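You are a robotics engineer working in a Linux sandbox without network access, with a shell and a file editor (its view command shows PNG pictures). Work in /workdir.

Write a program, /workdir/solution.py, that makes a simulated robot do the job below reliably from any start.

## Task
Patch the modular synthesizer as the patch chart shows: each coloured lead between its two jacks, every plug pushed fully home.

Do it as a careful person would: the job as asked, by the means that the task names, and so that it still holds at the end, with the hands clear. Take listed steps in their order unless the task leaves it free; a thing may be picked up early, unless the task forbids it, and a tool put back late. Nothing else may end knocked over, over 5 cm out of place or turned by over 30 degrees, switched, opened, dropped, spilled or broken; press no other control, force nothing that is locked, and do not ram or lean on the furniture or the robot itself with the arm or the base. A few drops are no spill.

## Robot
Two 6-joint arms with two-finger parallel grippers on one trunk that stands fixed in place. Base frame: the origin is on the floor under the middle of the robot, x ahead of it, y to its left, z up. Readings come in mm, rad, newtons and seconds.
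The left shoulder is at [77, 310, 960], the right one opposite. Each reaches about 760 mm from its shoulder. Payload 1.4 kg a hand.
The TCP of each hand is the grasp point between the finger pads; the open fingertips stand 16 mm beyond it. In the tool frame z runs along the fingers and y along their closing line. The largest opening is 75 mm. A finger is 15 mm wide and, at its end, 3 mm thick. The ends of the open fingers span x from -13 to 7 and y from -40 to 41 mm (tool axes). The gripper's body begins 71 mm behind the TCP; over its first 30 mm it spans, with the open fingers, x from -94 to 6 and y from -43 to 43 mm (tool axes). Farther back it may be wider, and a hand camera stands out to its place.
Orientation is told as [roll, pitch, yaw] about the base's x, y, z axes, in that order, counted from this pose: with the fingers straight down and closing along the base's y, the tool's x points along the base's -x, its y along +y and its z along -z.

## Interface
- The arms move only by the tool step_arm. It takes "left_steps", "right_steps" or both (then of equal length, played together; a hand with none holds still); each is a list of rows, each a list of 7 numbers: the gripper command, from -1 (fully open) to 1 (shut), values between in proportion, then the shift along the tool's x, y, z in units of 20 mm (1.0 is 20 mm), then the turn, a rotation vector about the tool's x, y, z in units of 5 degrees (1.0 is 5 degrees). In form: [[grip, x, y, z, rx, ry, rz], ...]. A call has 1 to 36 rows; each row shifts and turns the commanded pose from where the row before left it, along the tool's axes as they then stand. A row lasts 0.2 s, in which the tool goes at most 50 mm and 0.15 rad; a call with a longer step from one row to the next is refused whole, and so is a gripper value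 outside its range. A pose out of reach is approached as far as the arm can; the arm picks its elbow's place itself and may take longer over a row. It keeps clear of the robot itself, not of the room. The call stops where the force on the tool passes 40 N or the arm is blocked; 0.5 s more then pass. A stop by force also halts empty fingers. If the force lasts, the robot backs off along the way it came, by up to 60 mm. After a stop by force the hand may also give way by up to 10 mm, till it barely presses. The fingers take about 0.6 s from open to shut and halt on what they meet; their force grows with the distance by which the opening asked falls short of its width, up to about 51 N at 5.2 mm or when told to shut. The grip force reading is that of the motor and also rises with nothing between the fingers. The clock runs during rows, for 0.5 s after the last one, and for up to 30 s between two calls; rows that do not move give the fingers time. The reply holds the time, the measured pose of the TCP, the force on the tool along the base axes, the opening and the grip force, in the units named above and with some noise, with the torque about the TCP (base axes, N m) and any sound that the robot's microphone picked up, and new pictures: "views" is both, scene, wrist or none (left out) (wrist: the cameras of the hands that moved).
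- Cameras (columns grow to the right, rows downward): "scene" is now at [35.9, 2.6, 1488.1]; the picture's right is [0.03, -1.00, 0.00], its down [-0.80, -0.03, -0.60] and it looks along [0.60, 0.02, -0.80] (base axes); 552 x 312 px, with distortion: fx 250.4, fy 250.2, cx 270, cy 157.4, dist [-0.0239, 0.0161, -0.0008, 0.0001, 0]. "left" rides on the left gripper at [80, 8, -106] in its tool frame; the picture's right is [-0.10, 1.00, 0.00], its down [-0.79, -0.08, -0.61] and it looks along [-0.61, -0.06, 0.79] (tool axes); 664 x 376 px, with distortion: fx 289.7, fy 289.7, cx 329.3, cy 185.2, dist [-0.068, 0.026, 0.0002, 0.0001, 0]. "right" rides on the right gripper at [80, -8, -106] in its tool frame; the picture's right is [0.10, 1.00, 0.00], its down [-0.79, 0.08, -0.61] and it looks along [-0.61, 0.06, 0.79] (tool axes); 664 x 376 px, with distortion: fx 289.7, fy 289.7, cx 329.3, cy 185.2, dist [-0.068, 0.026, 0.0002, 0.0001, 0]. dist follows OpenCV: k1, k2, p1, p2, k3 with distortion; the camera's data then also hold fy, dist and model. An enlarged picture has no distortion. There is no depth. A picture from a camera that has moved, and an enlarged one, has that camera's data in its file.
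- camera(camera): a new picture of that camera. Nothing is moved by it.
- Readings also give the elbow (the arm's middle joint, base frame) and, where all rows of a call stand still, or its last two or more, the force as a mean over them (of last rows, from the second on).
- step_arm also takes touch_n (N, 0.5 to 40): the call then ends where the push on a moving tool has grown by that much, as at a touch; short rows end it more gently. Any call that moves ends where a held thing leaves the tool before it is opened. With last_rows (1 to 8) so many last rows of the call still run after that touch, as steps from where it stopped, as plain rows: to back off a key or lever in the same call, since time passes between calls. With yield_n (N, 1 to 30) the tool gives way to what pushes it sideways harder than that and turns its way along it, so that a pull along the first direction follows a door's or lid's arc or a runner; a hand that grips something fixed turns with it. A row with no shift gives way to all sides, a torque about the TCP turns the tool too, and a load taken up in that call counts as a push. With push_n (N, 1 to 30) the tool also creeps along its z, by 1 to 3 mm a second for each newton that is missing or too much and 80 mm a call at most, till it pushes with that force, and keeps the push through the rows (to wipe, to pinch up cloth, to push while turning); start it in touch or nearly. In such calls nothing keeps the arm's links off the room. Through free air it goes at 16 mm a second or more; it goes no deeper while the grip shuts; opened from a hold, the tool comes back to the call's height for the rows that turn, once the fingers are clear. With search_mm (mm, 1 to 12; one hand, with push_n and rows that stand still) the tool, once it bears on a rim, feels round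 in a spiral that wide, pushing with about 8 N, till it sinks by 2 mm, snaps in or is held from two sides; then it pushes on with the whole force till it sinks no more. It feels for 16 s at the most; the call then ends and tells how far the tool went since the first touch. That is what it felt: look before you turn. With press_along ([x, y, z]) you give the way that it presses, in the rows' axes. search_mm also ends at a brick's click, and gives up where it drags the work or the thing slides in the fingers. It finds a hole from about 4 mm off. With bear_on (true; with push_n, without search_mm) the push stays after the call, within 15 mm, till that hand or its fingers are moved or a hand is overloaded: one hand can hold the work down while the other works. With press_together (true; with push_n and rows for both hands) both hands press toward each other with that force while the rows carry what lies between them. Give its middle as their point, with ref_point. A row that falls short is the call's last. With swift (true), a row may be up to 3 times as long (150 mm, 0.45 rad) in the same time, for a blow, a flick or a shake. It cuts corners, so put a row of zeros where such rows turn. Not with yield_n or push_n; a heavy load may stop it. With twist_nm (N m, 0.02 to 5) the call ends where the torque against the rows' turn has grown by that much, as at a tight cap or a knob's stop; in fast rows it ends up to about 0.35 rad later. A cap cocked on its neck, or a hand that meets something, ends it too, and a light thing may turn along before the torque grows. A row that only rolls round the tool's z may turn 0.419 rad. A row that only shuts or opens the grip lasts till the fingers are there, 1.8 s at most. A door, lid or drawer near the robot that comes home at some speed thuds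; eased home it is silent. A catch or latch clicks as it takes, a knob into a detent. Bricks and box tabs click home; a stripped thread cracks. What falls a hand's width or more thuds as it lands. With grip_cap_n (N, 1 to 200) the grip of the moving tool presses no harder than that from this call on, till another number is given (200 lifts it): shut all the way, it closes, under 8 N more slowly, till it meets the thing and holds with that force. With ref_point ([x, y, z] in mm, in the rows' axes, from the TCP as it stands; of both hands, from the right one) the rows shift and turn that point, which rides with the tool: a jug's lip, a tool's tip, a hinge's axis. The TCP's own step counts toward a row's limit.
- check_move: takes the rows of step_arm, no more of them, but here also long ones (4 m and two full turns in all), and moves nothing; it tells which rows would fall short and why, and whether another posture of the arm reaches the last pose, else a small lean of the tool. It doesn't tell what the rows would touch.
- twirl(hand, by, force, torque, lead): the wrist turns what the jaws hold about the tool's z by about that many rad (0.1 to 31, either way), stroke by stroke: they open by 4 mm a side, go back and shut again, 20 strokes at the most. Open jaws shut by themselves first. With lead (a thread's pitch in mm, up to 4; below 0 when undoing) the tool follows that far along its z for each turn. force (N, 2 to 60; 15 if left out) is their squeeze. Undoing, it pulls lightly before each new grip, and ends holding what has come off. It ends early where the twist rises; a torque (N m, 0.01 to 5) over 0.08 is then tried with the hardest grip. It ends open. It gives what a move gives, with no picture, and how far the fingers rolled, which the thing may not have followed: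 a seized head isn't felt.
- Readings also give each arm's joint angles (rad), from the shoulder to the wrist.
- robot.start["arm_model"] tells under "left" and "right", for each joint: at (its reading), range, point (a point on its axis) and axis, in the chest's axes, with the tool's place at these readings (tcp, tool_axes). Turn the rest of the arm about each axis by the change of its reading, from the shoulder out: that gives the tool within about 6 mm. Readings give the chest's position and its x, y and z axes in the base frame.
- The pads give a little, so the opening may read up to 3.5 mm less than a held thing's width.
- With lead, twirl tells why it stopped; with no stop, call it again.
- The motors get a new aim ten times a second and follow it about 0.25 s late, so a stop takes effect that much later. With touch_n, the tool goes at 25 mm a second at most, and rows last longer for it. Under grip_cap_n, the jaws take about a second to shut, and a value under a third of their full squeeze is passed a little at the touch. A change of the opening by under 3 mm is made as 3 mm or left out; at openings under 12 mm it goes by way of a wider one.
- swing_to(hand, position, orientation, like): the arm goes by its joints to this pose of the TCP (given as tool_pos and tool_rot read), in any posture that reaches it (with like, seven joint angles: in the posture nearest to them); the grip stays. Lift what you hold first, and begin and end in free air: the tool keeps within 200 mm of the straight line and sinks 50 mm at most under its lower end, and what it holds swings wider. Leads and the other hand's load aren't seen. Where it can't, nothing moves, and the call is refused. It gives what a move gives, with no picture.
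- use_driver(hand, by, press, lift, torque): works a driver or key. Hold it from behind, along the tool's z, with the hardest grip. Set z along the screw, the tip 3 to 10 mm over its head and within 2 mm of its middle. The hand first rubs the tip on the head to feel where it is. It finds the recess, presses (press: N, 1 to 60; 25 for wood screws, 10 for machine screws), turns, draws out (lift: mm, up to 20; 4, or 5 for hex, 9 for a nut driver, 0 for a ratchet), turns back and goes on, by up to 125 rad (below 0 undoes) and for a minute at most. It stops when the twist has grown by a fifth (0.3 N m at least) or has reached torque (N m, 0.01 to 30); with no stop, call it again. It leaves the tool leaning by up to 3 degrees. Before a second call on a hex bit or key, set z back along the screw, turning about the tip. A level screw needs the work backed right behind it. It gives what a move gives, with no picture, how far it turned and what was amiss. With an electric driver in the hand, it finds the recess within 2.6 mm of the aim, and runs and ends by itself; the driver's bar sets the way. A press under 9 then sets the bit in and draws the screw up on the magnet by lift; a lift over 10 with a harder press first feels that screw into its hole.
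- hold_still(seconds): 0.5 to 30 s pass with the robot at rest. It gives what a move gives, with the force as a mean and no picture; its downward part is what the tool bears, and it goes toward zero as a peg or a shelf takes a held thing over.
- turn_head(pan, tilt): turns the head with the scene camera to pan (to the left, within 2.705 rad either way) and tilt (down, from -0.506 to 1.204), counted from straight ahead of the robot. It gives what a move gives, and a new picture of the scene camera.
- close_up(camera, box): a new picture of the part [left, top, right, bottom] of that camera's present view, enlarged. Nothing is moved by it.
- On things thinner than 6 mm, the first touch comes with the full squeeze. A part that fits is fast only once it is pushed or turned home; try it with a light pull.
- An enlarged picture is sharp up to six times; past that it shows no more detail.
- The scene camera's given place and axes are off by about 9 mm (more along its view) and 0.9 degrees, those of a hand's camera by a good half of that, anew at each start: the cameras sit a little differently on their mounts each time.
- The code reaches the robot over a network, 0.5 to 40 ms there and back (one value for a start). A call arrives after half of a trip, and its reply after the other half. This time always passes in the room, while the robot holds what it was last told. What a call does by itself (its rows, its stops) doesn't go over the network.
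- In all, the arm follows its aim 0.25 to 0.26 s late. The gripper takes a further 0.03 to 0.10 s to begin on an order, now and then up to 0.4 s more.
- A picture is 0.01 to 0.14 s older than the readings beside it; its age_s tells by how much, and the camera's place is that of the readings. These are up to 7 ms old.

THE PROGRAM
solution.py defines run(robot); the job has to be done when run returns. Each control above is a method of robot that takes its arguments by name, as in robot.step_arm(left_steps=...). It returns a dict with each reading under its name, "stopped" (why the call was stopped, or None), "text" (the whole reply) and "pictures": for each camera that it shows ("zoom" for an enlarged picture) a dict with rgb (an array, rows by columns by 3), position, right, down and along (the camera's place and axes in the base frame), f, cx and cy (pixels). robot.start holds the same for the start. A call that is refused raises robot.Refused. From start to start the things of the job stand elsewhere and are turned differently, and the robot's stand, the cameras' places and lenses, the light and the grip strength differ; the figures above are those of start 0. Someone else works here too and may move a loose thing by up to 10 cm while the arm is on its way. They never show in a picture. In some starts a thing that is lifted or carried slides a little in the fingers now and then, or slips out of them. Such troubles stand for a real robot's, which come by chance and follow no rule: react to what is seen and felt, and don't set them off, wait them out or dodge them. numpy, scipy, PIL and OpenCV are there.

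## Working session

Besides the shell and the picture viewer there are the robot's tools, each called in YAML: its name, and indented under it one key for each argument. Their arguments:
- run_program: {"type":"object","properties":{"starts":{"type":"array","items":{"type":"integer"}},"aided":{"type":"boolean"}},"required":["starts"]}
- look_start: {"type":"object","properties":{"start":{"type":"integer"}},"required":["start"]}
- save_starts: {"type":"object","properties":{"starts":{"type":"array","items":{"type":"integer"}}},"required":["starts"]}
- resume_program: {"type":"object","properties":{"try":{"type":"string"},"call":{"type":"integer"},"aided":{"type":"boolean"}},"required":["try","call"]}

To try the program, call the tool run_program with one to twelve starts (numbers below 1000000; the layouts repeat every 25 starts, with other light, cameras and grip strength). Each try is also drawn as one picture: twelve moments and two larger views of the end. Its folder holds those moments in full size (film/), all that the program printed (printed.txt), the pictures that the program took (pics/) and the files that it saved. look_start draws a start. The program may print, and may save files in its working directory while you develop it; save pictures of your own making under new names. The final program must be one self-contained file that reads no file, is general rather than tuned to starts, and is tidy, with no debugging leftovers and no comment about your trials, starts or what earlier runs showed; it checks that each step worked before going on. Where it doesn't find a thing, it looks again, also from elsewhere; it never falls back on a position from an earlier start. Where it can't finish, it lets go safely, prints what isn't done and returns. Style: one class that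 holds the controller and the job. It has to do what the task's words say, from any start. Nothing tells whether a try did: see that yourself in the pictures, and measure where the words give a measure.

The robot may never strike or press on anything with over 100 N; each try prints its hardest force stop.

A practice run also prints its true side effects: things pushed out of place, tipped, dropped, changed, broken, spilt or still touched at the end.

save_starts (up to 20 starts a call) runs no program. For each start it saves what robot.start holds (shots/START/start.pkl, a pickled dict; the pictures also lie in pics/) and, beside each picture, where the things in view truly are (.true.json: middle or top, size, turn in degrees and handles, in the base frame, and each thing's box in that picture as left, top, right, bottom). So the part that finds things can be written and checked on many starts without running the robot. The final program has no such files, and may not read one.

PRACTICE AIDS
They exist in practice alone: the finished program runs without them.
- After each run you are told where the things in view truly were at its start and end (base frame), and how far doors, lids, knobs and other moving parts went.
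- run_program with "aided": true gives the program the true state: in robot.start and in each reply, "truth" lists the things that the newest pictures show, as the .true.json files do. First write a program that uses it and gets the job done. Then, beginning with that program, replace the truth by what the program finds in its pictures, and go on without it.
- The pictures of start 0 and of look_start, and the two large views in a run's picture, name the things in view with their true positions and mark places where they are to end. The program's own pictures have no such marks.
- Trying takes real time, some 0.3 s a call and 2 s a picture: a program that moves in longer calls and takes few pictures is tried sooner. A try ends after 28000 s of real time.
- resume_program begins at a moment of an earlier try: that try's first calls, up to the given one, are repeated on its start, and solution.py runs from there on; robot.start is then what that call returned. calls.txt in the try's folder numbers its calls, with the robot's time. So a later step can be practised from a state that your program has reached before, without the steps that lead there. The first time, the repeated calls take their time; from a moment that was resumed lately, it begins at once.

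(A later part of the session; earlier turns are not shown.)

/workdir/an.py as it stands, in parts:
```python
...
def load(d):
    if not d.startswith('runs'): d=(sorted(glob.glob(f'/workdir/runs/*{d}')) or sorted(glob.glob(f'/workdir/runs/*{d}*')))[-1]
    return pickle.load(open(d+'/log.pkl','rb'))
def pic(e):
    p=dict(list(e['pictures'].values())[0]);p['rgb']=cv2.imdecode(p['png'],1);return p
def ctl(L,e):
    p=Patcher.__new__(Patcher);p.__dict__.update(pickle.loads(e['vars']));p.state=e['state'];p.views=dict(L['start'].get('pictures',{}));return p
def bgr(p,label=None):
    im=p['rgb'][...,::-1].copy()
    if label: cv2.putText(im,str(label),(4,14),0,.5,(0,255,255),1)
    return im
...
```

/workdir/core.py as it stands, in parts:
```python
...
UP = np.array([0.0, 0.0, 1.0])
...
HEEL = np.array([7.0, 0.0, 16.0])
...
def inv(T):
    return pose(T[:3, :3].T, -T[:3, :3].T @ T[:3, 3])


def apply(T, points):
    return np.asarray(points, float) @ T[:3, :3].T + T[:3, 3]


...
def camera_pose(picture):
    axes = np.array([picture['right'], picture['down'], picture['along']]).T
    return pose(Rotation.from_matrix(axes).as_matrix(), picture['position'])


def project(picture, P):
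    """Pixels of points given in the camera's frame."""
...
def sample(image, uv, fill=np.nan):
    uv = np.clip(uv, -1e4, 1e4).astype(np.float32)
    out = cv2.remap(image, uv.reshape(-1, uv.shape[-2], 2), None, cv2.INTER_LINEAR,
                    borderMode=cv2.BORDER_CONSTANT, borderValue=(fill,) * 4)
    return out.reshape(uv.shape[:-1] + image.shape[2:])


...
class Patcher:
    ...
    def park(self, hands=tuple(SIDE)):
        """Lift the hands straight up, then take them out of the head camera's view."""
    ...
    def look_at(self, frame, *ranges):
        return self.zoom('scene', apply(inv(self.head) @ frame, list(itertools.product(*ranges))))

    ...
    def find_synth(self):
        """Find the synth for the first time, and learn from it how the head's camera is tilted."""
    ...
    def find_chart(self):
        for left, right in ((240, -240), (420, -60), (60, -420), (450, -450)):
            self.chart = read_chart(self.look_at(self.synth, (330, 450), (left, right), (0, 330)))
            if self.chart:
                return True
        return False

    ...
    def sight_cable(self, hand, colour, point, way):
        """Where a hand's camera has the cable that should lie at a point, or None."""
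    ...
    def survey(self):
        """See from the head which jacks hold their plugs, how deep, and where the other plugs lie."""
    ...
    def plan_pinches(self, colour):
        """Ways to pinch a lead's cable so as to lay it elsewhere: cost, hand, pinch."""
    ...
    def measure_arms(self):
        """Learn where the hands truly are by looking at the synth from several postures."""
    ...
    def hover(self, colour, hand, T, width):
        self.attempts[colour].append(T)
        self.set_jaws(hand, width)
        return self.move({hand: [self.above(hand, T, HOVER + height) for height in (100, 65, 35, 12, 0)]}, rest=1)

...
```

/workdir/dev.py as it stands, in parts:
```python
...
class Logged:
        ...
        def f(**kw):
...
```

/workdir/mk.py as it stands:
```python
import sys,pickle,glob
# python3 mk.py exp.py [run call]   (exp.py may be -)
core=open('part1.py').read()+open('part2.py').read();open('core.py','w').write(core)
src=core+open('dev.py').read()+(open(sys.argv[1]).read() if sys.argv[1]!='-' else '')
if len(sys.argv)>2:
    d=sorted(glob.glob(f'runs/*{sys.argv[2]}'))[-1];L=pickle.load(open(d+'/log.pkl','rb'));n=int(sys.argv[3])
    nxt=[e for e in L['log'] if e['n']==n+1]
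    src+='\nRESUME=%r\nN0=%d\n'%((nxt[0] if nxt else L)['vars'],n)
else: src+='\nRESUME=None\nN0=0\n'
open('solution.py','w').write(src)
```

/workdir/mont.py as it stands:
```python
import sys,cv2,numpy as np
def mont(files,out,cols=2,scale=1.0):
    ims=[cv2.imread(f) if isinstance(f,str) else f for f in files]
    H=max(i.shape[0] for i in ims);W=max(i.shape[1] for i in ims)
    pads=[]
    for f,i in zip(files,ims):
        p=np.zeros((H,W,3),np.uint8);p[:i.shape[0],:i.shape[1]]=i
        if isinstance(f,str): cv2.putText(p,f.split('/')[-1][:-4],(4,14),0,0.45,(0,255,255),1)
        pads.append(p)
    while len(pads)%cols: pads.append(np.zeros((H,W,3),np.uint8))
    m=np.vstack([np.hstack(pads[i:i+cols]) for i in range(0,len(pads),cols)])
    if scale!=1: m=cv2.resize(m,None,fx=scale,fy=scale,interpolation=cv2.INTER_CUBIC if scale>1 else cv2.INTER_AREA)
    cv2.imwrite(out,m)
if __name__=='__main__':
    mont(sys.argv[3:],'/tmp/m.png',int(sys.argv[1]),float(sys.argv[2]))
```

View /tmp/m.png

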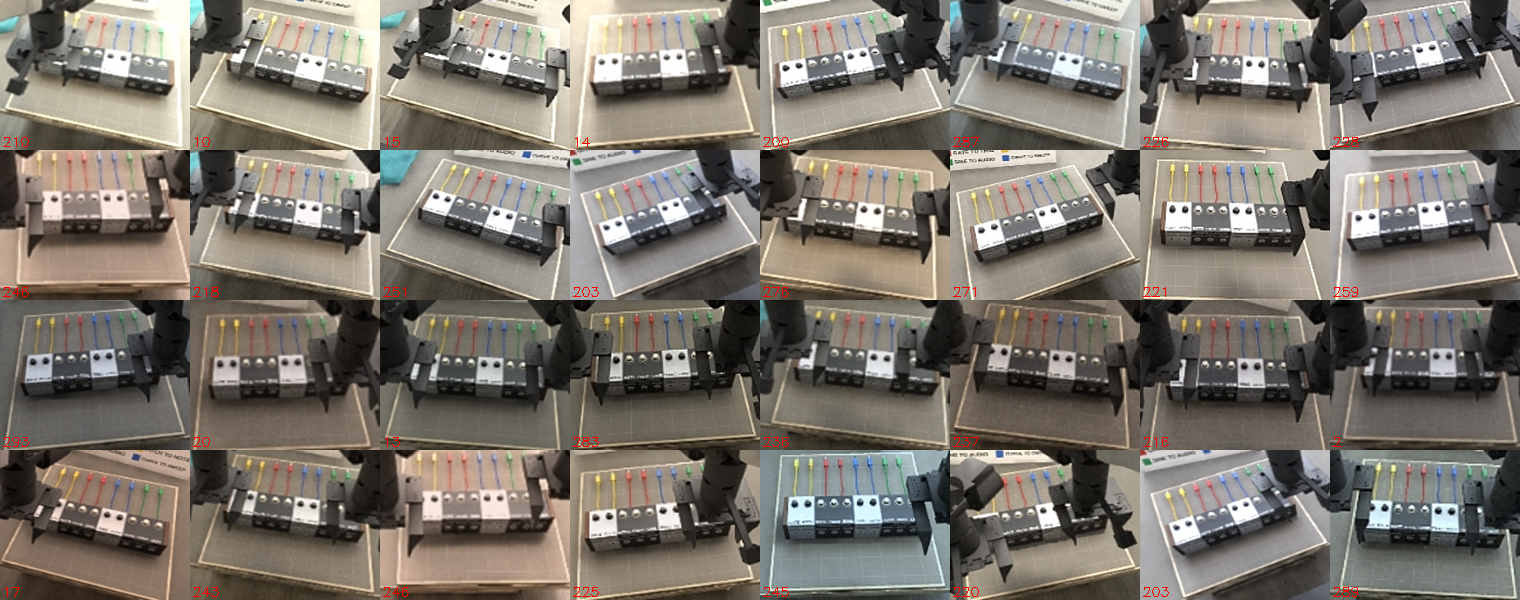

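```bash
cd /workdir && cat > /tmp/x.py <<'E'
exec(open('/workdir/an.py').read())
ims=[]
for r in ('030_start14','030_start81'):
    L=load(r);es=[e for e in L['log'] if 'pictures' in e and (e['kw'].get('camera')=='scene' or e['name']=='turn_head')]
    p=ctl(L,[e for e in es if e['tag']=='survey'][1])
    pts=apply(p.synth,[[(x,y,-4) for y in range(-150,150,10)] for x in (-30,150,200,290)]+[[(30,y,68) for y in np.linspace(110,150,30)]])
    P=L['start']['pictures']['scene'];f=lambda P:np.median(sample(P['rgb'].astype(np.float32),project(P,apply(inv(camera_pose(P)@p.head_error),pts)),0).mean(2),1).round()
    print('start',f(P),P['rgb'].mean().round())
    for e in es[:6]+es[-12:]:
        P=pic(e);print(e['n'],e['name'],e['tag'],e['kw'] if e['name']=='turn_head' else '',f(P),P['rgb'].mean().round(),P['rgb'].shape)
    ims+=[bgr(pic(e),e['n']) for e in (es[0],[e for e in es if e['tag']=='survey'][1])]
mont(ims,'/tmp/m.png',2,1)
E
python3 /tmp/x.py
```

```text
start [112. 187. 187. 191. 255.] 116.0
2 turn_head  {'pan': 0, 'tilt': 0.92} [ 95. 179. 172. 175. 254.] 124.0 (312, 552, 3)
3 close_up   [ 79. 156. 157.   0. 254.] 129.0 (315, 552, 3)
4 close_up   [0. 0. 0. 0. 0.] 165.0 (315, 552, 3)
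21 close_up survey  [ 82. 156. 164.   0. 254.] 126.0 (315, 552, 3)
22 close_up survey  [108. 187. 191. 193. 254.] 172.0 (315, 552, 3)
29 camera fetch_lead  [ 94. 180. 175. 178. 255.] 125.0 (312, 552, 3)
241 close_up survey  [ 67. 157. 167.   0. 254.] 124.0 (315, 552, 3)
242 close_up survey  [ 86. 191. 194. 194. 255.] 171.0 (315, 552, 3)
243 turn_head  {'pan': 0.3, 'tilt': 0.95} [ 86. 185. 184. 184. 255.] 128.0 (312, 552, 3)
244 close_up survey  [ 67. 159. 158.   0. 254.] 123.0 (315, 552, 3)
245 close_up survey  [ 85. 189. 192. 195. 255.] 163.0 (315, 552, 3)
246 turn_head  {'pan': -0.3, 'tilt': 0.95} [ 90. 191. 186. 187. 254.] 129.0 (312, 552, 3)
247 close_up survey  [ 69. 155. 157.   0. 254.] 125.0 (315, 552, 3)
248 close_up survey  [ 86. 193. 198. 194. 255.] 165.0 (315, 552, 3)
249 turn_head  {'pan': 0, 'tilt': 0.8} [ 92. 185. 192. 185. 254.] 123.0 (312, 552, 3)
250 close_up survey  [ 70. 156.  54.   0. 254.] 123.0 (315, 552, 3)
251 close_up survey  [ 85. 195. 199. 196. 255.] 171.0 (315, 552, 3)
252 turn_head  {'pan': 0, 'tilt': 0.92} [ 80. 172. 170. 168. 255.] 119.0 (312, 552, 3)
start [112. 171. 164. 182. 255.] 133.0
2 turn_head  {'pan': 0, 'tilt': 0.92} [105. 171. 172. 175. 255.] 119.0 (312, 552, 3)
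3 close_up   [103. 174. 177.   0. 255.] 141.0 (315, 552, 3)
4 close_up   [0. 0. 0. 0. 0.] 178.0 (315, 552, 3)
21 close_up survey  [104. 176. 178.   0. 255.] 139.0 (315, 552, 3)
22 close_up survey  [125. 209. 212. 219. 255.] 183.0 (315, 552, 3)
29 camera fetch_lead  [107. 174. 177. 179. 255.] 121.0 (312, 552, 3)
269 close_up survey  [101. 177. 178.   0. 254.] 136.0 (315, 552, 3)
270 close_up survey  [120. 217. 217. 221. 255.] 182.0 (315, 552, 3)
271 turn_head  {'pan': 0.3, 'tilt': 0.95} [110. 184. 181. 183. 255.] 123.0 (312, 552, 3)
272 close_up survey  [ 98. 178. 180.   0. 254.] 139.0 (315, 552, 3)
273 close_up survey  [116. 203. 205. 207. 255.] 163.0 (315, 552, 3)
274 turn_head  {'pan': -0.3, 'tilt': 0.95} [110. 186. 182. 184. 254.] 120.0 (312, 552, 3)
275 close_up survey  [ 89. 178. 140.   0. 255.] 135.0 (315, 552, 3)
276 close_up survey  [115. 206. 209. 214. 255.] 171.0 (315, 552, 3)
277 turn_head  {'pan': 0, 'tilt': 0.8} [103. 177. 175. 175. 255.] 121.0 (312, 552, 3)
278 close_up survey  [101. 177.  10.   0. 254.] 135.0 (315, 552, 3)
279 close_up survey  [123. 220. 223. 219. 254.] 180.0 (315, 552, 3)
280 turn_head  {'pan': 0, 'tilt': 0.92} [103. 179. 175. 175. 255.] 119.0 (312, 552, 3)
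```

View /tmp/m.png

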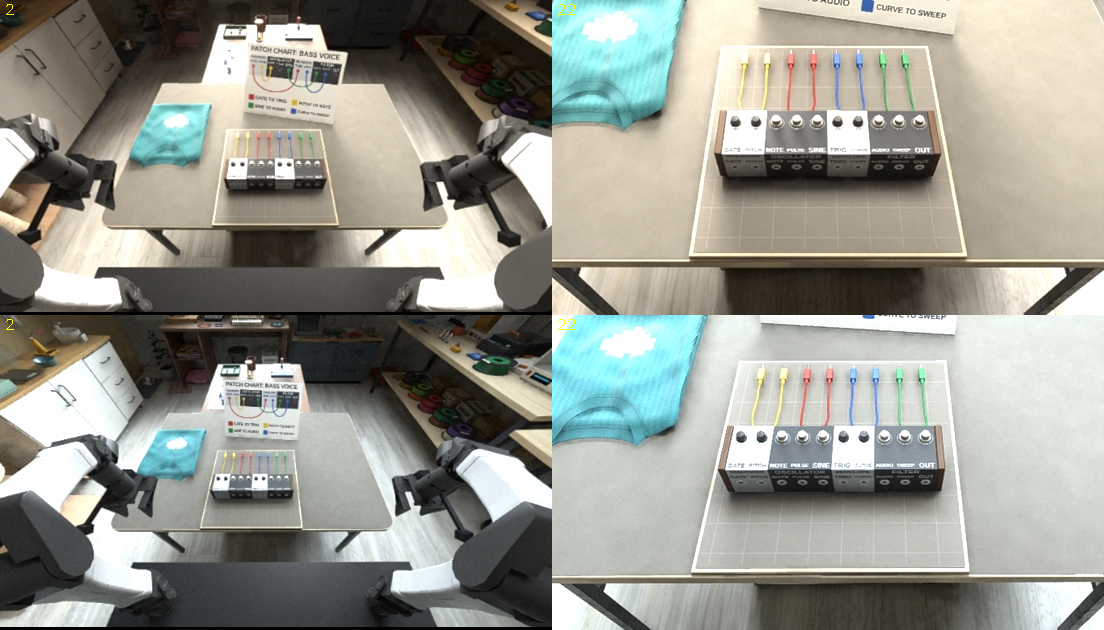

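```bash
cd /workdir && cat > e5.py <<'E'
def job(p):
    p.park();print(p.find_synth(),p.find_chart(),p.chart)
    p.robot.tag='z'
    for box in (((-170,330),(-400,400)),((-170,330),(-300,300)),((-140,310),(-220,220)),((0,310),(-220,220)),((90,310),(-200,200)),((0,310),(0,200)),((200,310),(80,190)),((-140,90),(-300,300)),((-140,450),(-400,400))):
        p.look_at(p.board,*box,(0,))
    p.measure_arms();p.survey()
    for colour in ('yellow','green'):
        plans=p.plan_pinches(colour)
        if plans:
            _,hand,pinch=min(plans,key=lambda x:x[0]);p.hover(colour,hand,pinch.pose,pinch.width)
            p.sight_cable(hand,colour,apply(pinch.pose, HEEL - [2, 0, 0]) + 2 * UP,pinch.way);p.park()
E
python3 mk.py e5.py
```

```text
(no output)
```

run_program:
  starts: [210,10,15,14,81,287,246,17,245,293,20,2]
  aided: true

```text
start 210: the program ran to its end; ended at 36 s after 37 calls; force stops 0; side effects: none; picture: runs/036_start210/film.png
truly, at the start (base frame, mm): red patch lead middle [625.0, 75.0, 752.0]; patch plug middle [710.0, 97.0, 755.0], turned -90.0 degrees; patch plug middle [710.0, 53.0, 755.0], turned -90.0 degrees; yellow patch lead middle [625.0, 165.0, 752.0]; patch plug middle [710.0, 187.0, 755.0], turned -90.0 degrees; patch plug middle [710.0, 143.0, 755.0], turned -90.0 degrees; green patch lead middle [625.0, -105.0, 752.0]; blue patch lead middle [625.0, -15.0, 752.0]; patch plug middle [710.0, 7.0, 755.0], turned -90.0 degrees; patch plug middle [710.0, -37.0, 755.0], turned -90.0 degrees; modular synthesizer middle [492.0, 30.0, 791.0], turned -90.0 degrees; synthesizer work board middle [535.0, 30.0, 744.0], turned -90.0 degrees
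truly, at the end (base frame, mm): red patch lead middle [625.0, 75.0, 752.0]; patch plug middle [710.0, 97.0, 755.0], turned -90.0 degrees; patch plug middle [710.0, 53.0, 755.0], turned -90.0 degrees; yellow patch lead middle [625.0, 165.0, 752.0]; patch plug middle [710.0, 187.0, 755.0], turned -90.0 degrees; patch plug middle [710.0, 143.0, 755.0], turned -90.0 degrees; green patch lead middle [625.0, -105.0, 752.0]; patch plug middle [710.0, -83.0, 755.0], turned -90.0 degrees; patch plug middle [710.0, -127.0, 755.0], turned -90.0 degrees; blue patch lead middle [625.0, -15.0, 752.0]; patch plug middle [710.0, 7.0, 755.0], turned -90.0 degrees; patch plug middle [710.0, -37.0, 755.0], turned -90.0 degrees
seated set() []

start 10: the program ran to its end; ended at 37 s after 37 calls; force stops 0; side effects: none; picture: runs/036_start10/film.png
truly, at the start (base frame, mm): red patch lead middle [625.0, 75.0, 752.0]; patch plug middle [710.0, 97.0, 755.0], turned -90.0 degrees; patch plug middle [710.0, 53.0, 755.0], turned -90.0 degrees; yellow patch lead middle [625.0, 165.0, 752.0]; patch plug middle [710.0, 187.0, 755.0], turned -90.0 degrees; patch plug middle [710.0, 143.0, 755.0], turned -90.0 degrees; green patch lead middle [625.0, -105.0, 752.0]; patch plug middle [710.0, -83.0, 755.0], turned -90.0 degrees; patch plug middle [710.0, -127.0, 755.0], turned -90.0 degrees; blue patch lead middle [625.0, -15.0, 752.0]; patch plug middle [710.0, 7.0, 755.0], turned -90.0 degrees; patch plug middle [710.0, -37.0, 755.0], turned -90.0 degrees; modular synthesizer middle [492.0, 30.0, 791.0], turned -90.0 degrees; synthesizer work board middle [535.0, 30.0, 744.0], turned -90.0 degrees
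truly, at the end (base frame, mm): red patch lead middle [625.0, 75.0, 752.0]; patch plug middle [710.0, 97.0, 755.0], turned -90.0 degrees; patch plug middle [710.0, 53.0, 755.0], turned -90.0 degrees; yellow patch lead middle [625.0, 165.0, 752.0]; patch plug middle [710.0, 187.0, 755.0], turned -90.0 degrees; patch plug middle [710.0, 143.0, 755.0], turned -90.0 degrees; green patch lead middle [625.0, -105.0, 752.0]; patch plug middle [710.0, -83.0, 755.0], turned -90.0 degrees; patch plug middle [710.0, -127.0, 755.0], turned -90.0 degrees; blue patch lead middle [625.0, -15.0, 752.0]; patch plug middle [710.0, 7.0, 755.0], turned -90.0 degrees; patch plug middle [710.0, -37.0, 755.0], turned -90.0 degrees
seated set() []

start 15: the program ran to its end; ended at 37 s after 37 calls; force stops 0; side effects: none; picture: runs/036_start15/film.png
truly, at the start (base frame, mm): red patch lead middle [625.0, 75.0, 752.0]; patch plug middle [710.0, 97.0, 755.0], turned -90.0 degrees; patch plug middle [710.0, 53.0, 755.0], turned -90.0 degrees; yellow patch lead middle [625.0, 165.0, 752.0]; patch plug middle [710.0, 187.0, 755.0], turned -90.0 degrees; patch plug middle [710.0, 143.0, 755.0], turned -90.0 degrees; green patch lead middle [625.0, -105.0, 752.0]; patch plug middle [710.0, -83.0, 755.0], turned -90.0 degrees; patch plug middle [710.0, -127.0, 755.0], turned -90.0 degrees; blue patch lead middle [625.0, -15.0, 752.0]; patch plug middle [710.0, 7.0, 755.0], turned -90.0 degrees; patch plug middle [710.0, -37.0, 755.0], turned -90.0 degrees; modular synthesizer middle [492.0, 30.0, 791.0], turned -90.0 degrees; synthesizer work board middle [535.0, 30.0, 744.0], turned -90.0 degrees
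truly, at the end (base frame, mm): red patch lead middle [625.0, 75.0, 752.0]; patch plug middle [710.0, 97.0, 755.0], turned -90.0 degrees; patch plug middle [710.0, 53.0, 755.0], turned -90.0 degrees; yellow patch lead middle [625.0, 165.0, 752.0]; patch plug middle [710.0, 187.0, 755.0], turned -90.0 degrees; patch plug middle [710.0, 143.0, 755.0], turned -90.0 degrees; green patch lead middle [625.0, -105.0, 752.0]; patch plug middle [710.0, -83.0, 755.0], turned -90.0 degrees; patch plug middle [710.0, -127.0, 755.0], turned -90.0 degrees; blue patch lead middle [625.0, -15.0, 752.0]; patch plug middle [710.0, 7.0, 755.0], turned -90.0 degrees; patch plug middle [710.0, -37.0, 755.0], turned -90.0 degrees
seated set() []

start 14: the program ran to its end; ended at 29 s after 34 calls; force stops 0; side effects: none; picture: runs/036_start14/film.png
truly, at the start (base frame, mm): red patch lead middle [625.0, 25.0, 752.0]; patch plug middle [710.0, 47.0, 755.0], turned -90.0 degrees; patch plug middle [710.0, 3.0, 755.0], turned -90.0 degrees; yellow patch lead middle [625.0, 115.0, 752.0]; patch plug middle [710.0, 137.0, 755.0], turned -90.0 degrees; green patch lead middle [625.0, -155.0, 752.0]; patch plug middle [710.0, -133.0, 755.0], turned -90.0 degrees; patch plug middle [710.0, -177.0, 755.0], turned -90.0 degrees; blue patch lead middle [625.0, -65.0, 752.0]; patch plug middle [710.0, -43.0, 755.0], turned -90.0 degrees; patch plug middle [710.0, -87.0, 755.0], turned -90.0 degrees; modular synthesizer middle [492.0, -20.0, 791.0], turned -90.0 degrees; synthesizer work board middle [535.0, -20.0, 744.0], turned -90.0 degrees
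truly, at the end (base frame, mm): red patch lead middle [625.0, 25.0, 752.0]; patch plug middle [710.0, 47.0, 755.0], turned -90.0 degrees; patch plug middle [710.0, 3.0, 755.0], turned -90.0 degrees; yellow patch lead middle [625.0, 115.0, 752.0]; patch plug middle [710.0, 137.0, 755.0], turned -90.0 degrees; patch plug middle [710.0, 93.0, 755.0], turned -90.0 degrees; green patch lead middle [625.0, -155.0, 752.0]; patch plug middle [710.0, -133.0, 755.0], turned -90.0 degrees; patch plug middle [710.0, -177.0, 755.0], turned -90.0 degrees; blue patch lead middle [625.0, -65.0, 752.0]; patch plug middle [710.0, -43.0, 755.0], turned -90.0 degrees; patch plug middle [710.0, -87.0, 755.0], turned -90.0 degrees
seated set() []

start 81: the program ran to its end; ended at 38 s after 37 calls; force stops 0; side effects: none; picture: runs/036_start81/film.png
truly, at the start (base frame, mm): red patch lead middle [625.0, 125.0, 752.0]; patch plug middle [710.0, 147.0, 755.0], turned -90.0 degrees; patch plug middle [710.0, 103.0, 755.0], turned -90.0 degrees; yellow patch lead middle [625.0, 215.0, 752.0]; patch plug middle [710.0, 237.0, 755.0], turned -90.0 degrees; patch plug middle [710.0, 193.0, 755.0], turned -90.0 degrees; green patch lead middle [625.0, -55.0, 752.0]; patch plug middle [710.0, -77.0, 755.0], turned -90.0 degrees; blue patch lead middle [625.0, 35.0, 752.0]; patch plug middle [710.0, 57.0, 755.0], turned -90.0 degrees; patch plug middle [710.0, 13.0, 755.0], turned -90.0 degrees; modular synthesizer middle [492.0, 80.0, 791.0], turned -90.0 degrees; synthesizer work board middle [535.0, 80.0, 744.0], turned -90.0 degrees
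truly, at the end (base frame, mm): red patch lead middle [625.0, 125.0, 752.0]; patch plug middle [710.0, 147.0, 755.0], turned -90.0 degrees; patch plug middle [710.0, 103.0, 755.0], turned -90.0 degrees; yellow patch lead middle [625.0, 215.0, 752.0]; patch plug middle [710.0, 237.0, 755.0], turned -90.0 degrees; patch plug middle [710.0, 193.0, 755.0], turned -90.0 degrees; green patch lead middle [625.0, -55.0, 752.0]; patch plug middle [710.0, -33.0, 755.0], turned -90.0 degrees; patch plug middle [710.0, -77.0, 755.0], turned -90.0 degrees; blue patch lead middle [625.0, 35.0, 752.0]; patch plug middle [710.0, 57.0, 755.0], turned -90.0 degrees; patch plug middle [710.0, 13.0, 755.0], turned -90.0 degrees
seated set() []

start 287: the program ran to its end; ended at 36 s after 37 calls; force stops 0; side effects: none; picture: runs/036_start287/film.png
truly, at the start (base frame, mm): red patch lead middle [628.0, 23.0, 752.0]; patch plug middle [714.0, 42.0, 755.0], turned -92.0 degrees; patch plug middle [712.0, -2.0, 755.0], turned -92.0 degrees; yellow patch lead middle [630.0, 114.0, 752.0]; patch plug middle [717.0, 132.0, 755.0], turned -92.0 degrees; patch plug middle [715.0, 88.0, 755.0], turned -92.0 degrees; green patch lead middle [622.0, -157.0, 752.0]; blue patch lead middle [625.0, -67.0, 752.0]; modular synthesizer middle [494.0, -18.0, 791.0], turned -92.0 degrees; synthesizer work board middle [536.0, -19.0, 744.0], turned -92.0 degrees
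truly, at the end (base frame, mm): red patch lead middle [628.0, 23.0, 752.0]; patch plug middle [714.0, 42.0, 755.0], turned -92.0 degrees; patch plug middle [712.0, -2.0, 755.0], turned -92.0 degrees; yellow patch lead middle [630.0, 114.0, 752.0]; patch plug middle [717.0, 132.0, 755.0], turned -92.0 degrees; patch plug middle [715.0, 88.0, 755.0], turned -92.0 degrees; green patch lead middle [622.0, -157.0, 752.0]; patch plug middle [708.0, -138.0, 755.0], turned -92.0 degrees; patch plug middle [707.0, -182.0, 755.0], turned -92.0 degrees; blue patch lead middle [625.0, -67.0, 752.0]; patch plug middle [711.0, -48.0, 755.0], turned -92.0 degrees; patch plug middle [710.0, -92.0, 755.0], turned -92.0 degrees
seated set() []

start 246: the program ran to its end; ended at 43 s after 42 calls; force stops 0; side effects: none; picture: runs/036_start246/film.png
truly, at the start (base frame, mm): red patch lead middle [625.0, -75.0, 752.0]; patch plug middle [710.0, -53.0, 755.0], turned -90.0 degrees; patch plug middle [710.0, -97.0, 755.0], turned -90.0 degrees; yellow patch lead middle [625.0, 15.0, 752.0]; patch plug middle [710.0, 37.0, 755.0], turned -90.0 degrees; patch plug middle [710.0, -7.0, 755.0], turned -90.0 degrees; green patch lead middle [625.0, -255.0, 752.0]; patch plug middle [710.0, -233.0, 755.0], turned -90.0 degrees; patch plug middle [710.0, -277.0, 755.0], turned -90.0 degrees; blue patch lead middle [625.0, -165.0, 752.0]; patch plug middle [710.0, -143.0, 755.0], turned -90.0 degrees; patch plug middle [710.0, -187.0, 755.0], turned -90.0 degrees; modular synthesizer middle [492.0, -120.0, 791.0], turned -90.0 degrees; synthesizer work board middle [535.0, -120.0, 744.0], turned -90.0 degrees
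truly, at the end (base frame, mm): red patch lead middle [625.0, -75.0, 752.0]; patch plug middle [710.0, -53.0, 755.0], turned -90.0 degrees; yellow patch lead middle [625.0, 15.0, 752.0]; patch plug middle [710.0, 37.0, 755.0], turned -90.0 degrees; patch plug middle [710.0, -7.0, 755.0], turned -90.0 degrees; green patch lead middle [625.0, -255.0, 752.0]; patch plug middle [710.0, -233.0, 755.0], turned -90.0 degrees; patch plug middle [710.0, -277.0, 755.0], turned -90.0 degrees; blue patch lead middle [625.0, -165.0, 752.0]; patch plug middle [710.0, -143.0, 755.0], turned -90.0 degrees; patch plug middle [710.0, -187.0, 755.0], turned -90.0 degrees; modular synthesizer middle [492.0, -120.0, 791.0], turned -90.0 degrees
seated set() []

start 17: the program ran to its end; ended at 37 s after 37 calls; force stops 0; side effects: none; picture: runs/036_start17/film.png
truly, at the start (base frame, mm): red patch lead middle [625.0, 75.0, 752.0]; patch plug middle [710.0, 97.0, 755.0], turned -90.0 degrees; patch plug middle [710.0, 53.0, 755.0], turned -90.0 degrees; yellow patch lead middle [625.0, 165.0, 752.0]; patch plug middle [710.0, 187.0, 755.0], turned -90.0 degrees; patch plug middle [710.0, 143.0, 755.0], turned -90.0 degrees; green patch lead middle [625.0, -105.0, 752.0]; patch plug middle [710.0, -83.0, 755.0], turned -90.0 degrees; patch plug middle [710.0, -127.0, 755.0], turned -90.0 degrees; blue patch lead middle [625.0, -15.0, 752.0]; patch plug middle [710.0, 7.0, 755.0], turned -90.0 degrees; patch plug middle [710.0, -37.0, 755.0], turned -90.0 degrees; modular synthesizer middle [492.0, 30.0, 791.0], turned -90.0 degrees; synthesizer work board middle [535.0, 30.0, 744.0], turned -90.0 degrees
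truly, at the end (base frame, mm): red patch lead middle [625.0, 75.0, 752.0]; patch plug middle [710.0, 97.0, 755.0], turned -90.0 degrees; patch plug middle [710.0, 53.0, 755.0], turned -90.0 degrees; yellow patch lead middle [625.0, 165.0, 752.0]; patch plug middle [710.0, 187.0, 755.0], turned -90.0 degrees; patch plug middle [710.0, 143.0, 755.0], turned -90.0 degrees; green patch lead middle [625.0, -105.0, 752.0]; patch plug middle [710.0, -83.0, 755.0], turned -90.0 degrees; patch plug middle [710.0, -127.0, 755.0], turned -90.0 degrees; blue patch lead middle [625.0, -15.0, 752.0]; patch plug middle [710.0, 7.0, 755.0], turned -90.0 degrees; patch plug middle [710.0, -37.0, 755.0], turned -90.0 degrees
seated set() []

start 245: the program ran to its end; ended at 39 s after 39 calls; force stops 0; side effects: none; picture: runs/036_start245/film.png
truly, at the start (base frame, mm): red patch lead middle [625.0, -25.0, 752.0]; patch plug middle [710.0, -3.0, 755.0], turned -90.0 degrees; patch plug middle [710.0, -47.0, 755.0], turned -90.0 degrees; yellow patch lead middle [625.0, 65.0, 752.0]; patch plug middle [710.0, 87.0, 755.0], turned -90.0 degrees; patch plug middle [710.0, 43.0, 755.0], turned -90.0 degrees; green patch lead middle [625.0, -205.0, 752.0]; patch plug middle [710.0, -183.0, 755.0], turned -90.0 degrees; patch plug middle [710.0, -227.0, 755.0], turned -90.0 degrees; blue patch lead middle [625.0, -115.0, 752.0]; patch plug middle [710.0, -93.0, 755.0], turned -90.0 degrees; patch plug middle [710.0, -137.0, 755.0], turned -90.0 degrees; modular synthesizer middle [492.0, -70.0, 791.0], turned -90.0 degrees; synthesizer work board middle [535.0, -70.0, 744.0], turned -90.0 degrees
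truly, at the end (base frame, mm): red patch lead middle [625.0, -25.0, 752.0]; patch plug middle [710.0, -3.0, 755.0], turned -90.0 degrees; patch plug middle [710.0, -47.0, 755.0], turned -90.0 degrees; yellow patch lead middle [625.0, 65.0, 752.0]; patch plug middle [710.0, 87.0, 755.0], turned -90.0 degrees; patch plug middle [710.0, 43.0, 755.0], turned -90.0 degrees; green patch lead middle [625.0, -205.0, 752.0]; patch plug middle [710.0, -183.0, 755.0], turned -90.0 degrees; patch plug middle [710.0, -227.0, 755.0], turned -90.0 degrees; blue patch lead middle [625.0, -115.0, 752.0]; patch plug middle [710.0, -93.0, 755.0], turned -90.0 degrees; patch plug middle [710.0, -137.0, 755.0], turned -90.0 degrees
seated set() []

start 293: the program ran to its end; ended at 37 s after 37 calls; force stops 0; side effects: none; picture: runs/036_start293/film.png
truly, at the start (base frame, mm): red patch lead middle [625.0, 25.0, 752.0]; patch plug middle [710.0, 47.0, 755.0], turned -90.0 degrees; patch plug middle [710.0, 3.0, 755.0], turned -90.0 degrees; yellow patch lead middle [625.0, 115.0, 752.0]; patch plug middle [710.0, 137.0, 755.0], turned -90.0 degrees; patch plug middle [710.0, 93.0, 755.0], turned -90.0 degrees; green patch lead middle [625.0, -155.0, 752.0]; patch plug middle [710.0, -133.0, 755.0], turned -90.0 degrees; patch plug middle [710.0, -177.0, 755.0], turned -90.0 degrees; blue patch lead middle [625.0, -65.0, 752.0]; patch plug middle [710.0, -43.0, 755.0], turned -90.0 degrees; patch plug middle [710.0, -87.0, 755.0], turned -90.0 degrees; modular synthesizer middle [492.0, -20.0, 791.0], turned -90.0 degrees; synthesizer work board middle [535.0, -20.0, 744.0], turned -90.0 degrees
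truly, at the end (base frame, mm): red patch lead middle [625.0, 25.0, 752.0]; patch plug middle [710.0, 47.0, 755.0], turned -90.0 degrees; patch plug middle [710.0, 3.0, 755.0], turned -90.0 degrees; yellow patch lead middle [625.0, 115.0, 752.0]; patch plug middle [710.0, 137.0, 755.0], turned -90.0 degrees; patch plug middle [710.0, 93.0, 755.0], turned -90.0 degrees; green patch lead middle [625.0, -155.0, 752.0]; patch plug middle [710.0, -133.0, 755.0], turned -90.0 degrees; patch plug middle [710.0, -177.0, 755.0], turned -90.0 degrees; blue patch lead middle [625.0, -65.0, 752.0]; patch plug middle [710.0, -43.0, 755.0], turned -90.0 degrees; patch plug middle [710.0, -87.0, 755.0], turned -90.0 degrees
seated set() []

start 20: the program ran to its end; ended at 36 s after 37 calls; force stops 0; side effects: none; picture: runs/036_start20/film.png
truly, at the start (base frame, mm): red patch lead middle [625.0, -25.0, 752.0]; patch plug middle [710.0, -3.0, 755.0], turned -90.0 degrees; patch plug middle [710.0, -47.0, 755.0], turned -90.0 degrees; yellow patch lead middle [625.0, 65.0, 752.0]; patch plug middle [710.0, 43.0, 755.0], turned -90.0 degrees; green patch lead middle [625.0, -205.0, 752.0]; patch plug middle [710.0, -183.0, 755.0], turned -90.0 degrees; patch plug middle [710.0, -227.0, 755.0], turned -90.0 degrees; blue patch lead middle [625.0, -115.0, 752.0]; patch plug middle [710.0, -93.0, 755.0], turned -90.0 degrees; patch plug middle [710.0, -137.0, 755.0], turned -90.0 degrees; modular synthesizer middle [492.0, -70.0, 791.0], turned -90.0 degrees; synthesizer work board middle [535.0, -70.0, 744.0], turned -90.0 degrees
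truly, at the end (base frame, mm): red patch lead middle [625.0, -25.0, 752.0]; patch plug middle [710.0, -3.0, 755.0], turned -90.0 degrees; patch plug middle [710.0, -47.0, 755.0], turned -90.0 degrees; yellow patch lead middle [625.0, 65.0, 752.0]; patch plug middle [710.0, 87.0, 755.0], turned -90.0 degrees; patch plug middle [710.0, 43.0, 755.0], turned -90.0 degrees; green patch lead middle [625.0, -205.0, 752.0]; patch plug middle [710.0, -183.0, 755.0], turned -90.0 degrees; patch plug middle [710.0, -227.0, 755.0], turned -90.0 degrees; blue patch lead middle [625.0, -115.0, 752.0]; patch plug middle [710.0, -93.0, 755.0], turned -90.0 degrees; patch plug middle [710.0, -137.0, 755.0], turned -90.0 degrees
seated set() []

start 2: the program ran to its end; ended at 37 s after 37 calls; force stops 0; side effects: none; picture: runs/036_start2/film.png
truly, at the start (base frame, mm): red patch lead middle [625.0, 25.0, 752.0]; patch plug middle [710.0, 47.0, 755.0], turned -90.0 degrees; patch plug middle [710.0, 3.0, 755.0], turned -90.0 degrees; yellow patch lead middle [625.0, 115.0, 752.0]; patch plug middle [710.0, 137.0, 755.0], turned -90.0 degrees; patch plug middle [710.0, 93.0, 755.0], turned -90.0 degrees; green patch lead middle [625.0, -155.0, 752.0]; patch plug middle [710.0, -133.0, 755.0], turned -90.0 degrees; patch plug middle [710.0, -177.0, 755.0], turned -90.0 degrees; blue patch lead middle [625.0, -65.0, 752.0]; patch plug middle [710.0, -43.0, 755.0], turned -90.0 degrees; patch plug middle [710.0, -87.0, 755.0], turned -90.0 degrees; modular synthesizer middle [492.0, -20.0, 791.0], turned -90.0 degrees; synthesizer work board middle [535.0, -20.0, 744.0], turned -90.0 degrees
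truly, at the end (base frame, mm): red patch lead middle [625.0, 25.0, 752.0]; patch plug middle [710.0, 47.0, 755.0], turned -90.0 degrees; patch plug middle [710.0, 3.0, 755.0], turned -90.0 degrees; yellow patch lead middle [625.0, 115.0, 752.0]; patch plug middle [710.0, 137.0, 755.0], turned -90.0 degrees; patch plug middle [710.0, 93.0, 755.0], turned -90.0 degrees; green patch lead middle [625.0, -155.0, 752.0]; patch plug middle [710.0, -133.0, 755.0], turned -90.0 degrees; patch plug middle [710.0, -177.0, 755.0], turned -90.0 degrees; blue patch lead middle [625.0, -65.0, 752.0]; patch plug middle [710.0, -43.0, 755.0], turned -90.0 degrees; patch plug middle [710.0, -87.0, 755.0], turned -90.0 degrees
seated set() []
```

```bash
cd /workdir && cat > /tmp/x.py <<'E'
exec(open('/workdir/an.py').read())
ims=[]
for d in sorted(glob.glob('runs/036_*')):
    L=load(d);es=[e for e in L['log'] if e['tag']=='z' and e['name']=='close_up']
    p=ctl(L,es[0])
    pts=apply(p.synth,[[(x,y,-4) for y in range(90,180,3) for x in (225,235)]])
    f=lambda P:np.median(sample(P['rgb'].astype(np.float32),project(P,apply(inv(camera_pose(P)@p.head_error),pts)),0).mean(2),1).round()[0]
    print(d[-8:],p.chart,[int(f(pic(e))) for e in es[:9]],[int(np.percentile(pic(e)['rgb'].mean(2),50)) for e in es[:9]])
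    if d.endswith(('210','t10')): ims+=[bgr(pic(e),e['n']) for e in (es[0],es[3],es[4],es[5],es[6],es[2])]
    print('   ',[l.strip()[:60] for l in open(d+'/dev.txt') if 'cable' in l or 'yellow' in l or 'ARMS' in l])
mont(ims,'/tmp/m.png',3,1)
E
python3 /tmp/x.py
```

```text
_start10 {'red': [0, 5], 'yellow': [1, 2], 'green': [4, 7], 'blue': [6, 8]} [169, 169, 169, 143, 140, 141, 172, 0, 169] [172, 166, 164, 138, 144, 133, 170, 159, 179]
    ["True True {'red': [0, 5], 'yellow': [1, 2], 'green': [4, 7],", "[28 t18] ARMS True {'red': [0, 5], 'yellow': [1, 2], 'green'", 'yellow [262.1 158.2   2. ] hd0 pitch-0.0 TRUE [260. 157.   2', 'yellow [261.2 113.3   2. ] hd0 pitch-0.0 TRUE [260. 113.   2', '[33 t26]   cable [647.32 183.98 763.83]', '[36 t34]   cable [ 645.31 -130.26  763.83]']
_start14 {'red': [0, 5], 'yellow': [1, 2], 'green': [4, 7], 'blue': [6, 8]} [197, 200, 192, 167, 163, 165, 200, 0, 199] [180, 172, 165, 144, 147, 154, 200, 156, 185]
    ["True True {'red': [0, 5], 'yellow': [1, 2], 'green': [4, 7],", "[28 t17] ARMS True {'red': [0, 5], 'yellow': [1, 2], 'green'", '[33 t26]   cable [ 666.44 -174.84  749.97]']
_start15 {'red': [0, 5], 'yellow': [1, 2], 'green': [4, 7], 'blue': [6, 8]} [154, 154, 154, 130, 128, 129, 156, 0, 153] [159, 156, 155, 126, 130, 125, 157, 147, 164]
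    ["True True {'red': [0, 5], 'yellow': [1, 2], 'green': [4, 7],", "[28 t16] ARMS True {'red': [0, 5], 'yellow': [1, 2], 'green'", 'yellow [262.3 157.7   2. ] hd-0 pitch-0.0 TRUE [260. 157.   ', 'yellow [262.1 112.8   2. ] hd-0 pitch-0.0 TRUE [260. 113.   ', '[33 t25]   cable [673.73 191.2  740.15]', '[36 t33]   cable [ 676.73 -117.68  740.15]']
_start17 {'red': [0, 5], 'yellow': [1, 2], 'green': [4, 7], 'blue': [6, 8]} [142, 143, 144, 138, 133, 135, 146, 0, 143] [134, 133, 134, 131, 134, 128, 146, 127, 136]
    ["True True {'red': [0, 5], 'yellow': [1, 2], 'green': [4, 7],", "[28 t17] ARMS True {'red': [0, 5], 'yellow': [1, 2], 'green'", 'yellow [261.2 157.8   2. ] hd-1 pitch-0.0 TRUE [260. 157.   ', 'yellow [261.7 113.9   2. ] hd-1 pitch-0.0 TRUE [260. 113.   ', '[33 t25]   cable [645.04 201.3  736.23]', '[36 t33]   cable [ 651.98 -110.93  736.23]']
6_start2 {'red': [0, 5], 'yellow': [1, 2], 'green': [4, 7], 'blue': [6, 8]} [135, 137, 137, 133, 128, 129, 137, 0, 134] [134, 132, 131, 127, 125, 129, 143, 125, 137]
    ["True True {'red': [0, 5], 'yellow': [1, 2], 'green': [4, 7],", "[28 t17] ARMS True {'red': [0, 5], 'yellow': [1, 2], 'green'", 'yellow [262.1 113.6   2. ] hd-0 pitch-0.0 TRUE [260. 113.   ', 'yellow [259.4 157.5   2. ] hd-0 pitch-0.0 TRUE [260. 157.   ', '[33 t25]   cable [673.68 128.11 740.74]', '[36 t33]   cable [ 680.71 -186.27  740.74]']
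_start20 {'red': [0, 5], 'yellow': [1, 2], 'green': [4, 7], 'blue': [6, 8]} [125, 124, 125, 127, 127, 127, 126, 0, 125] [122, 120, 121, 120, 130, 117, 122, 115, 125]
    ["True True {'red': [0, 5], 'yellow': [1, 2], 'green': [4, 7],", "[28 t16] ARMS True {'red': [0, 5], 'yellow': [1, 2], 'green'", 'yellow [263.9 113.4   2. ] hd-0 pitch-0.0 TRUE [260. 113.   ', 'yellow [264. 157.   2.] hd-6 pitch-0.0 TRUE [260. 157.   2.]', '[33 t25]   cable [642.6   95.49 749.52]', '[36 t32]   cable [ 653.46 -216.72  749.52]']
start210 {'red': [0, 5], 'yellow': [1, 2], 'green': [4, 7], 'blue': [6, 8]} [186, 187, 184, 157, 155, 157, 187, 0, 187] [191, 182, 176, 150, 156, 146, 189, 174, 198]
    ["True True {'red': [0, 5], 'yellow': [1, 2], 'green': [4, 7],", "[28 t16] ARMS True {'red': [0, 5], 'yellow': [1, 2], 'green'", 'yellow [262.1 157.8   2. ] hd-0 pitch-0.0 TRUE [260. 157.   ', 'yellow [261.9 113.9   2. ] hd-0 pitch-0.0 TRUE [260. 113.   ', '[33 t24]   cable [660.41 191.67 755.86]', '[36 t32]   cable [ 658.38 -120.26  755.86]']
start245 {'red': [0, 5], 'yellow': [1, 2], 'green': [4, 7], 'blue': [6, 8]} [137, 136, 138, 115, 111, 114, 138, 0, 136] [134, 133, 135, 111, 115, 104, 131, 127, 138]
    ["True True {'red': [0, 5], 'yellow': [1, 2], 'green': [4, 7],", "[30 t18] ARMS True {'red': [0, 5], 'yellow': [1, 2], 'green'", 'yellow [263.1 157.4   2. ] hd0 pitch-0.0 TRUE [260. 157.   2', 'yellow [262.2 112.5   2. ] hd0 pitch-0.0 TRUE [260. 113.   2', '[35 t27]   cable [668.3   82.87 758.87]', '[38 t35]   cable [ 678.32 -234.01  758.87]']
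start246 {'red': [0, 5], 'yellow': [1, 2], 'green': [4, 7], 'blue': [6, 8]} [143, 143, 143, 119, 117, 119, 144, 0, 143] [147, 145, 144, 118, 119, 119, 147, 138, 149]
    ["True True {'red': [0, 5], 'yellow': [1, 2], 'green': [4, 7],", "[33 t22] ARMS True {'red': [0, 5], 'yellow': [1, 2], 'green'", 'yellow [262.1 156.1   2. ] hd-1 pitch-0.0 TRUE [260. 157.   ', 'yellow [261.7 113.2   2. ] hd-1 pitch-0.0 TRUE [260. 113.   ', '[38 t32]   cable [681.13  22.97 762.04]', '[41 t40]   cable [ 696.83 -307.61  762.04]']
start287 {'red': [0, 5], 'yellow': [1, 2], 'green': [4, 7], 'blue': [6, 8]} [144, 145, 146, 121, 120, 122, 146, 0, 146] [146, 144, 144, 119, 122, 119, 150, 138, 150]
    ["True True {'red': [0, 5], 'yellow': [1, 2], 'green': [4, 7],", "[28 t17] ARMS True {'red': [0, 5], 'yellow': [1, 2], 'green'", 'yellow [261.2 114.2   2. ] hd2 pitch-0.0 TRUE [259.2 113.6  ', 'yellow [262.  158.1   2. ] hd2 pitch-0.0 TRUE [259.6 157.7  ', '[33 t25]   cable [659.67 138.89 760.84]', '[36 t33]   cable [ 652.89 -174.51  760.84]']
start293 {'red': [0, 5], 'yellow': [1, 2], 'green': [4, 7], 'blue': [6, 8]} [129, 131, 131, 133, 131, 132, 132, 0, 129] [125, 123, 123, 125, 133, 121, 126, 117, 128]
    ["True True {'red': [0, 5], 'yellow': [1, 2], 'green': [4, 7],", "[28 t17] ARMS True {'red': [0, 5], 'yellow': [1, 2], 'green'", 'yellow [262.9 113.2   2. ] hd-0 pitch-0.0 TRUE [260. 113.   ', 'yellow [263.1 158.1   2. ] hd-0 pitch-0.0 TRUE [260. 157.   ', '[33 t26]   cable [654.26 142.75 762.17]', '[36 t33]   cable [ 656.25 -171.63  762.17]']
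_start81 {'red': [0, 5], 'yellow': [1, 2], 'green': [4, 7], 'blue': [6, 8]} [182, 181, 182, 153, 150, 153, 180, 0, 180] [174, 171, 171, 151, 153, 149, 184, 162, 178]
    ["True True {'red': [0, 5], 'yellow': [1, 2], 'green': [4, 7],", "[28 t17] ARMS True {'red': [0, 5], 'yellow': [1, 2], 'green'", 'yellow [259.8 113.1   2. ] hd-0 pitch-0.0 TRUE [260. 113.   ', 'yellow [258.9 156.9   2. ] hd-0 pitch-0.0 TRUE [260. 157.   ', '[33 t26]   cable [662.33 232.7  743.7 ]', '[36 t34]   cable [657.37 -76.92 743.7 ]']
```

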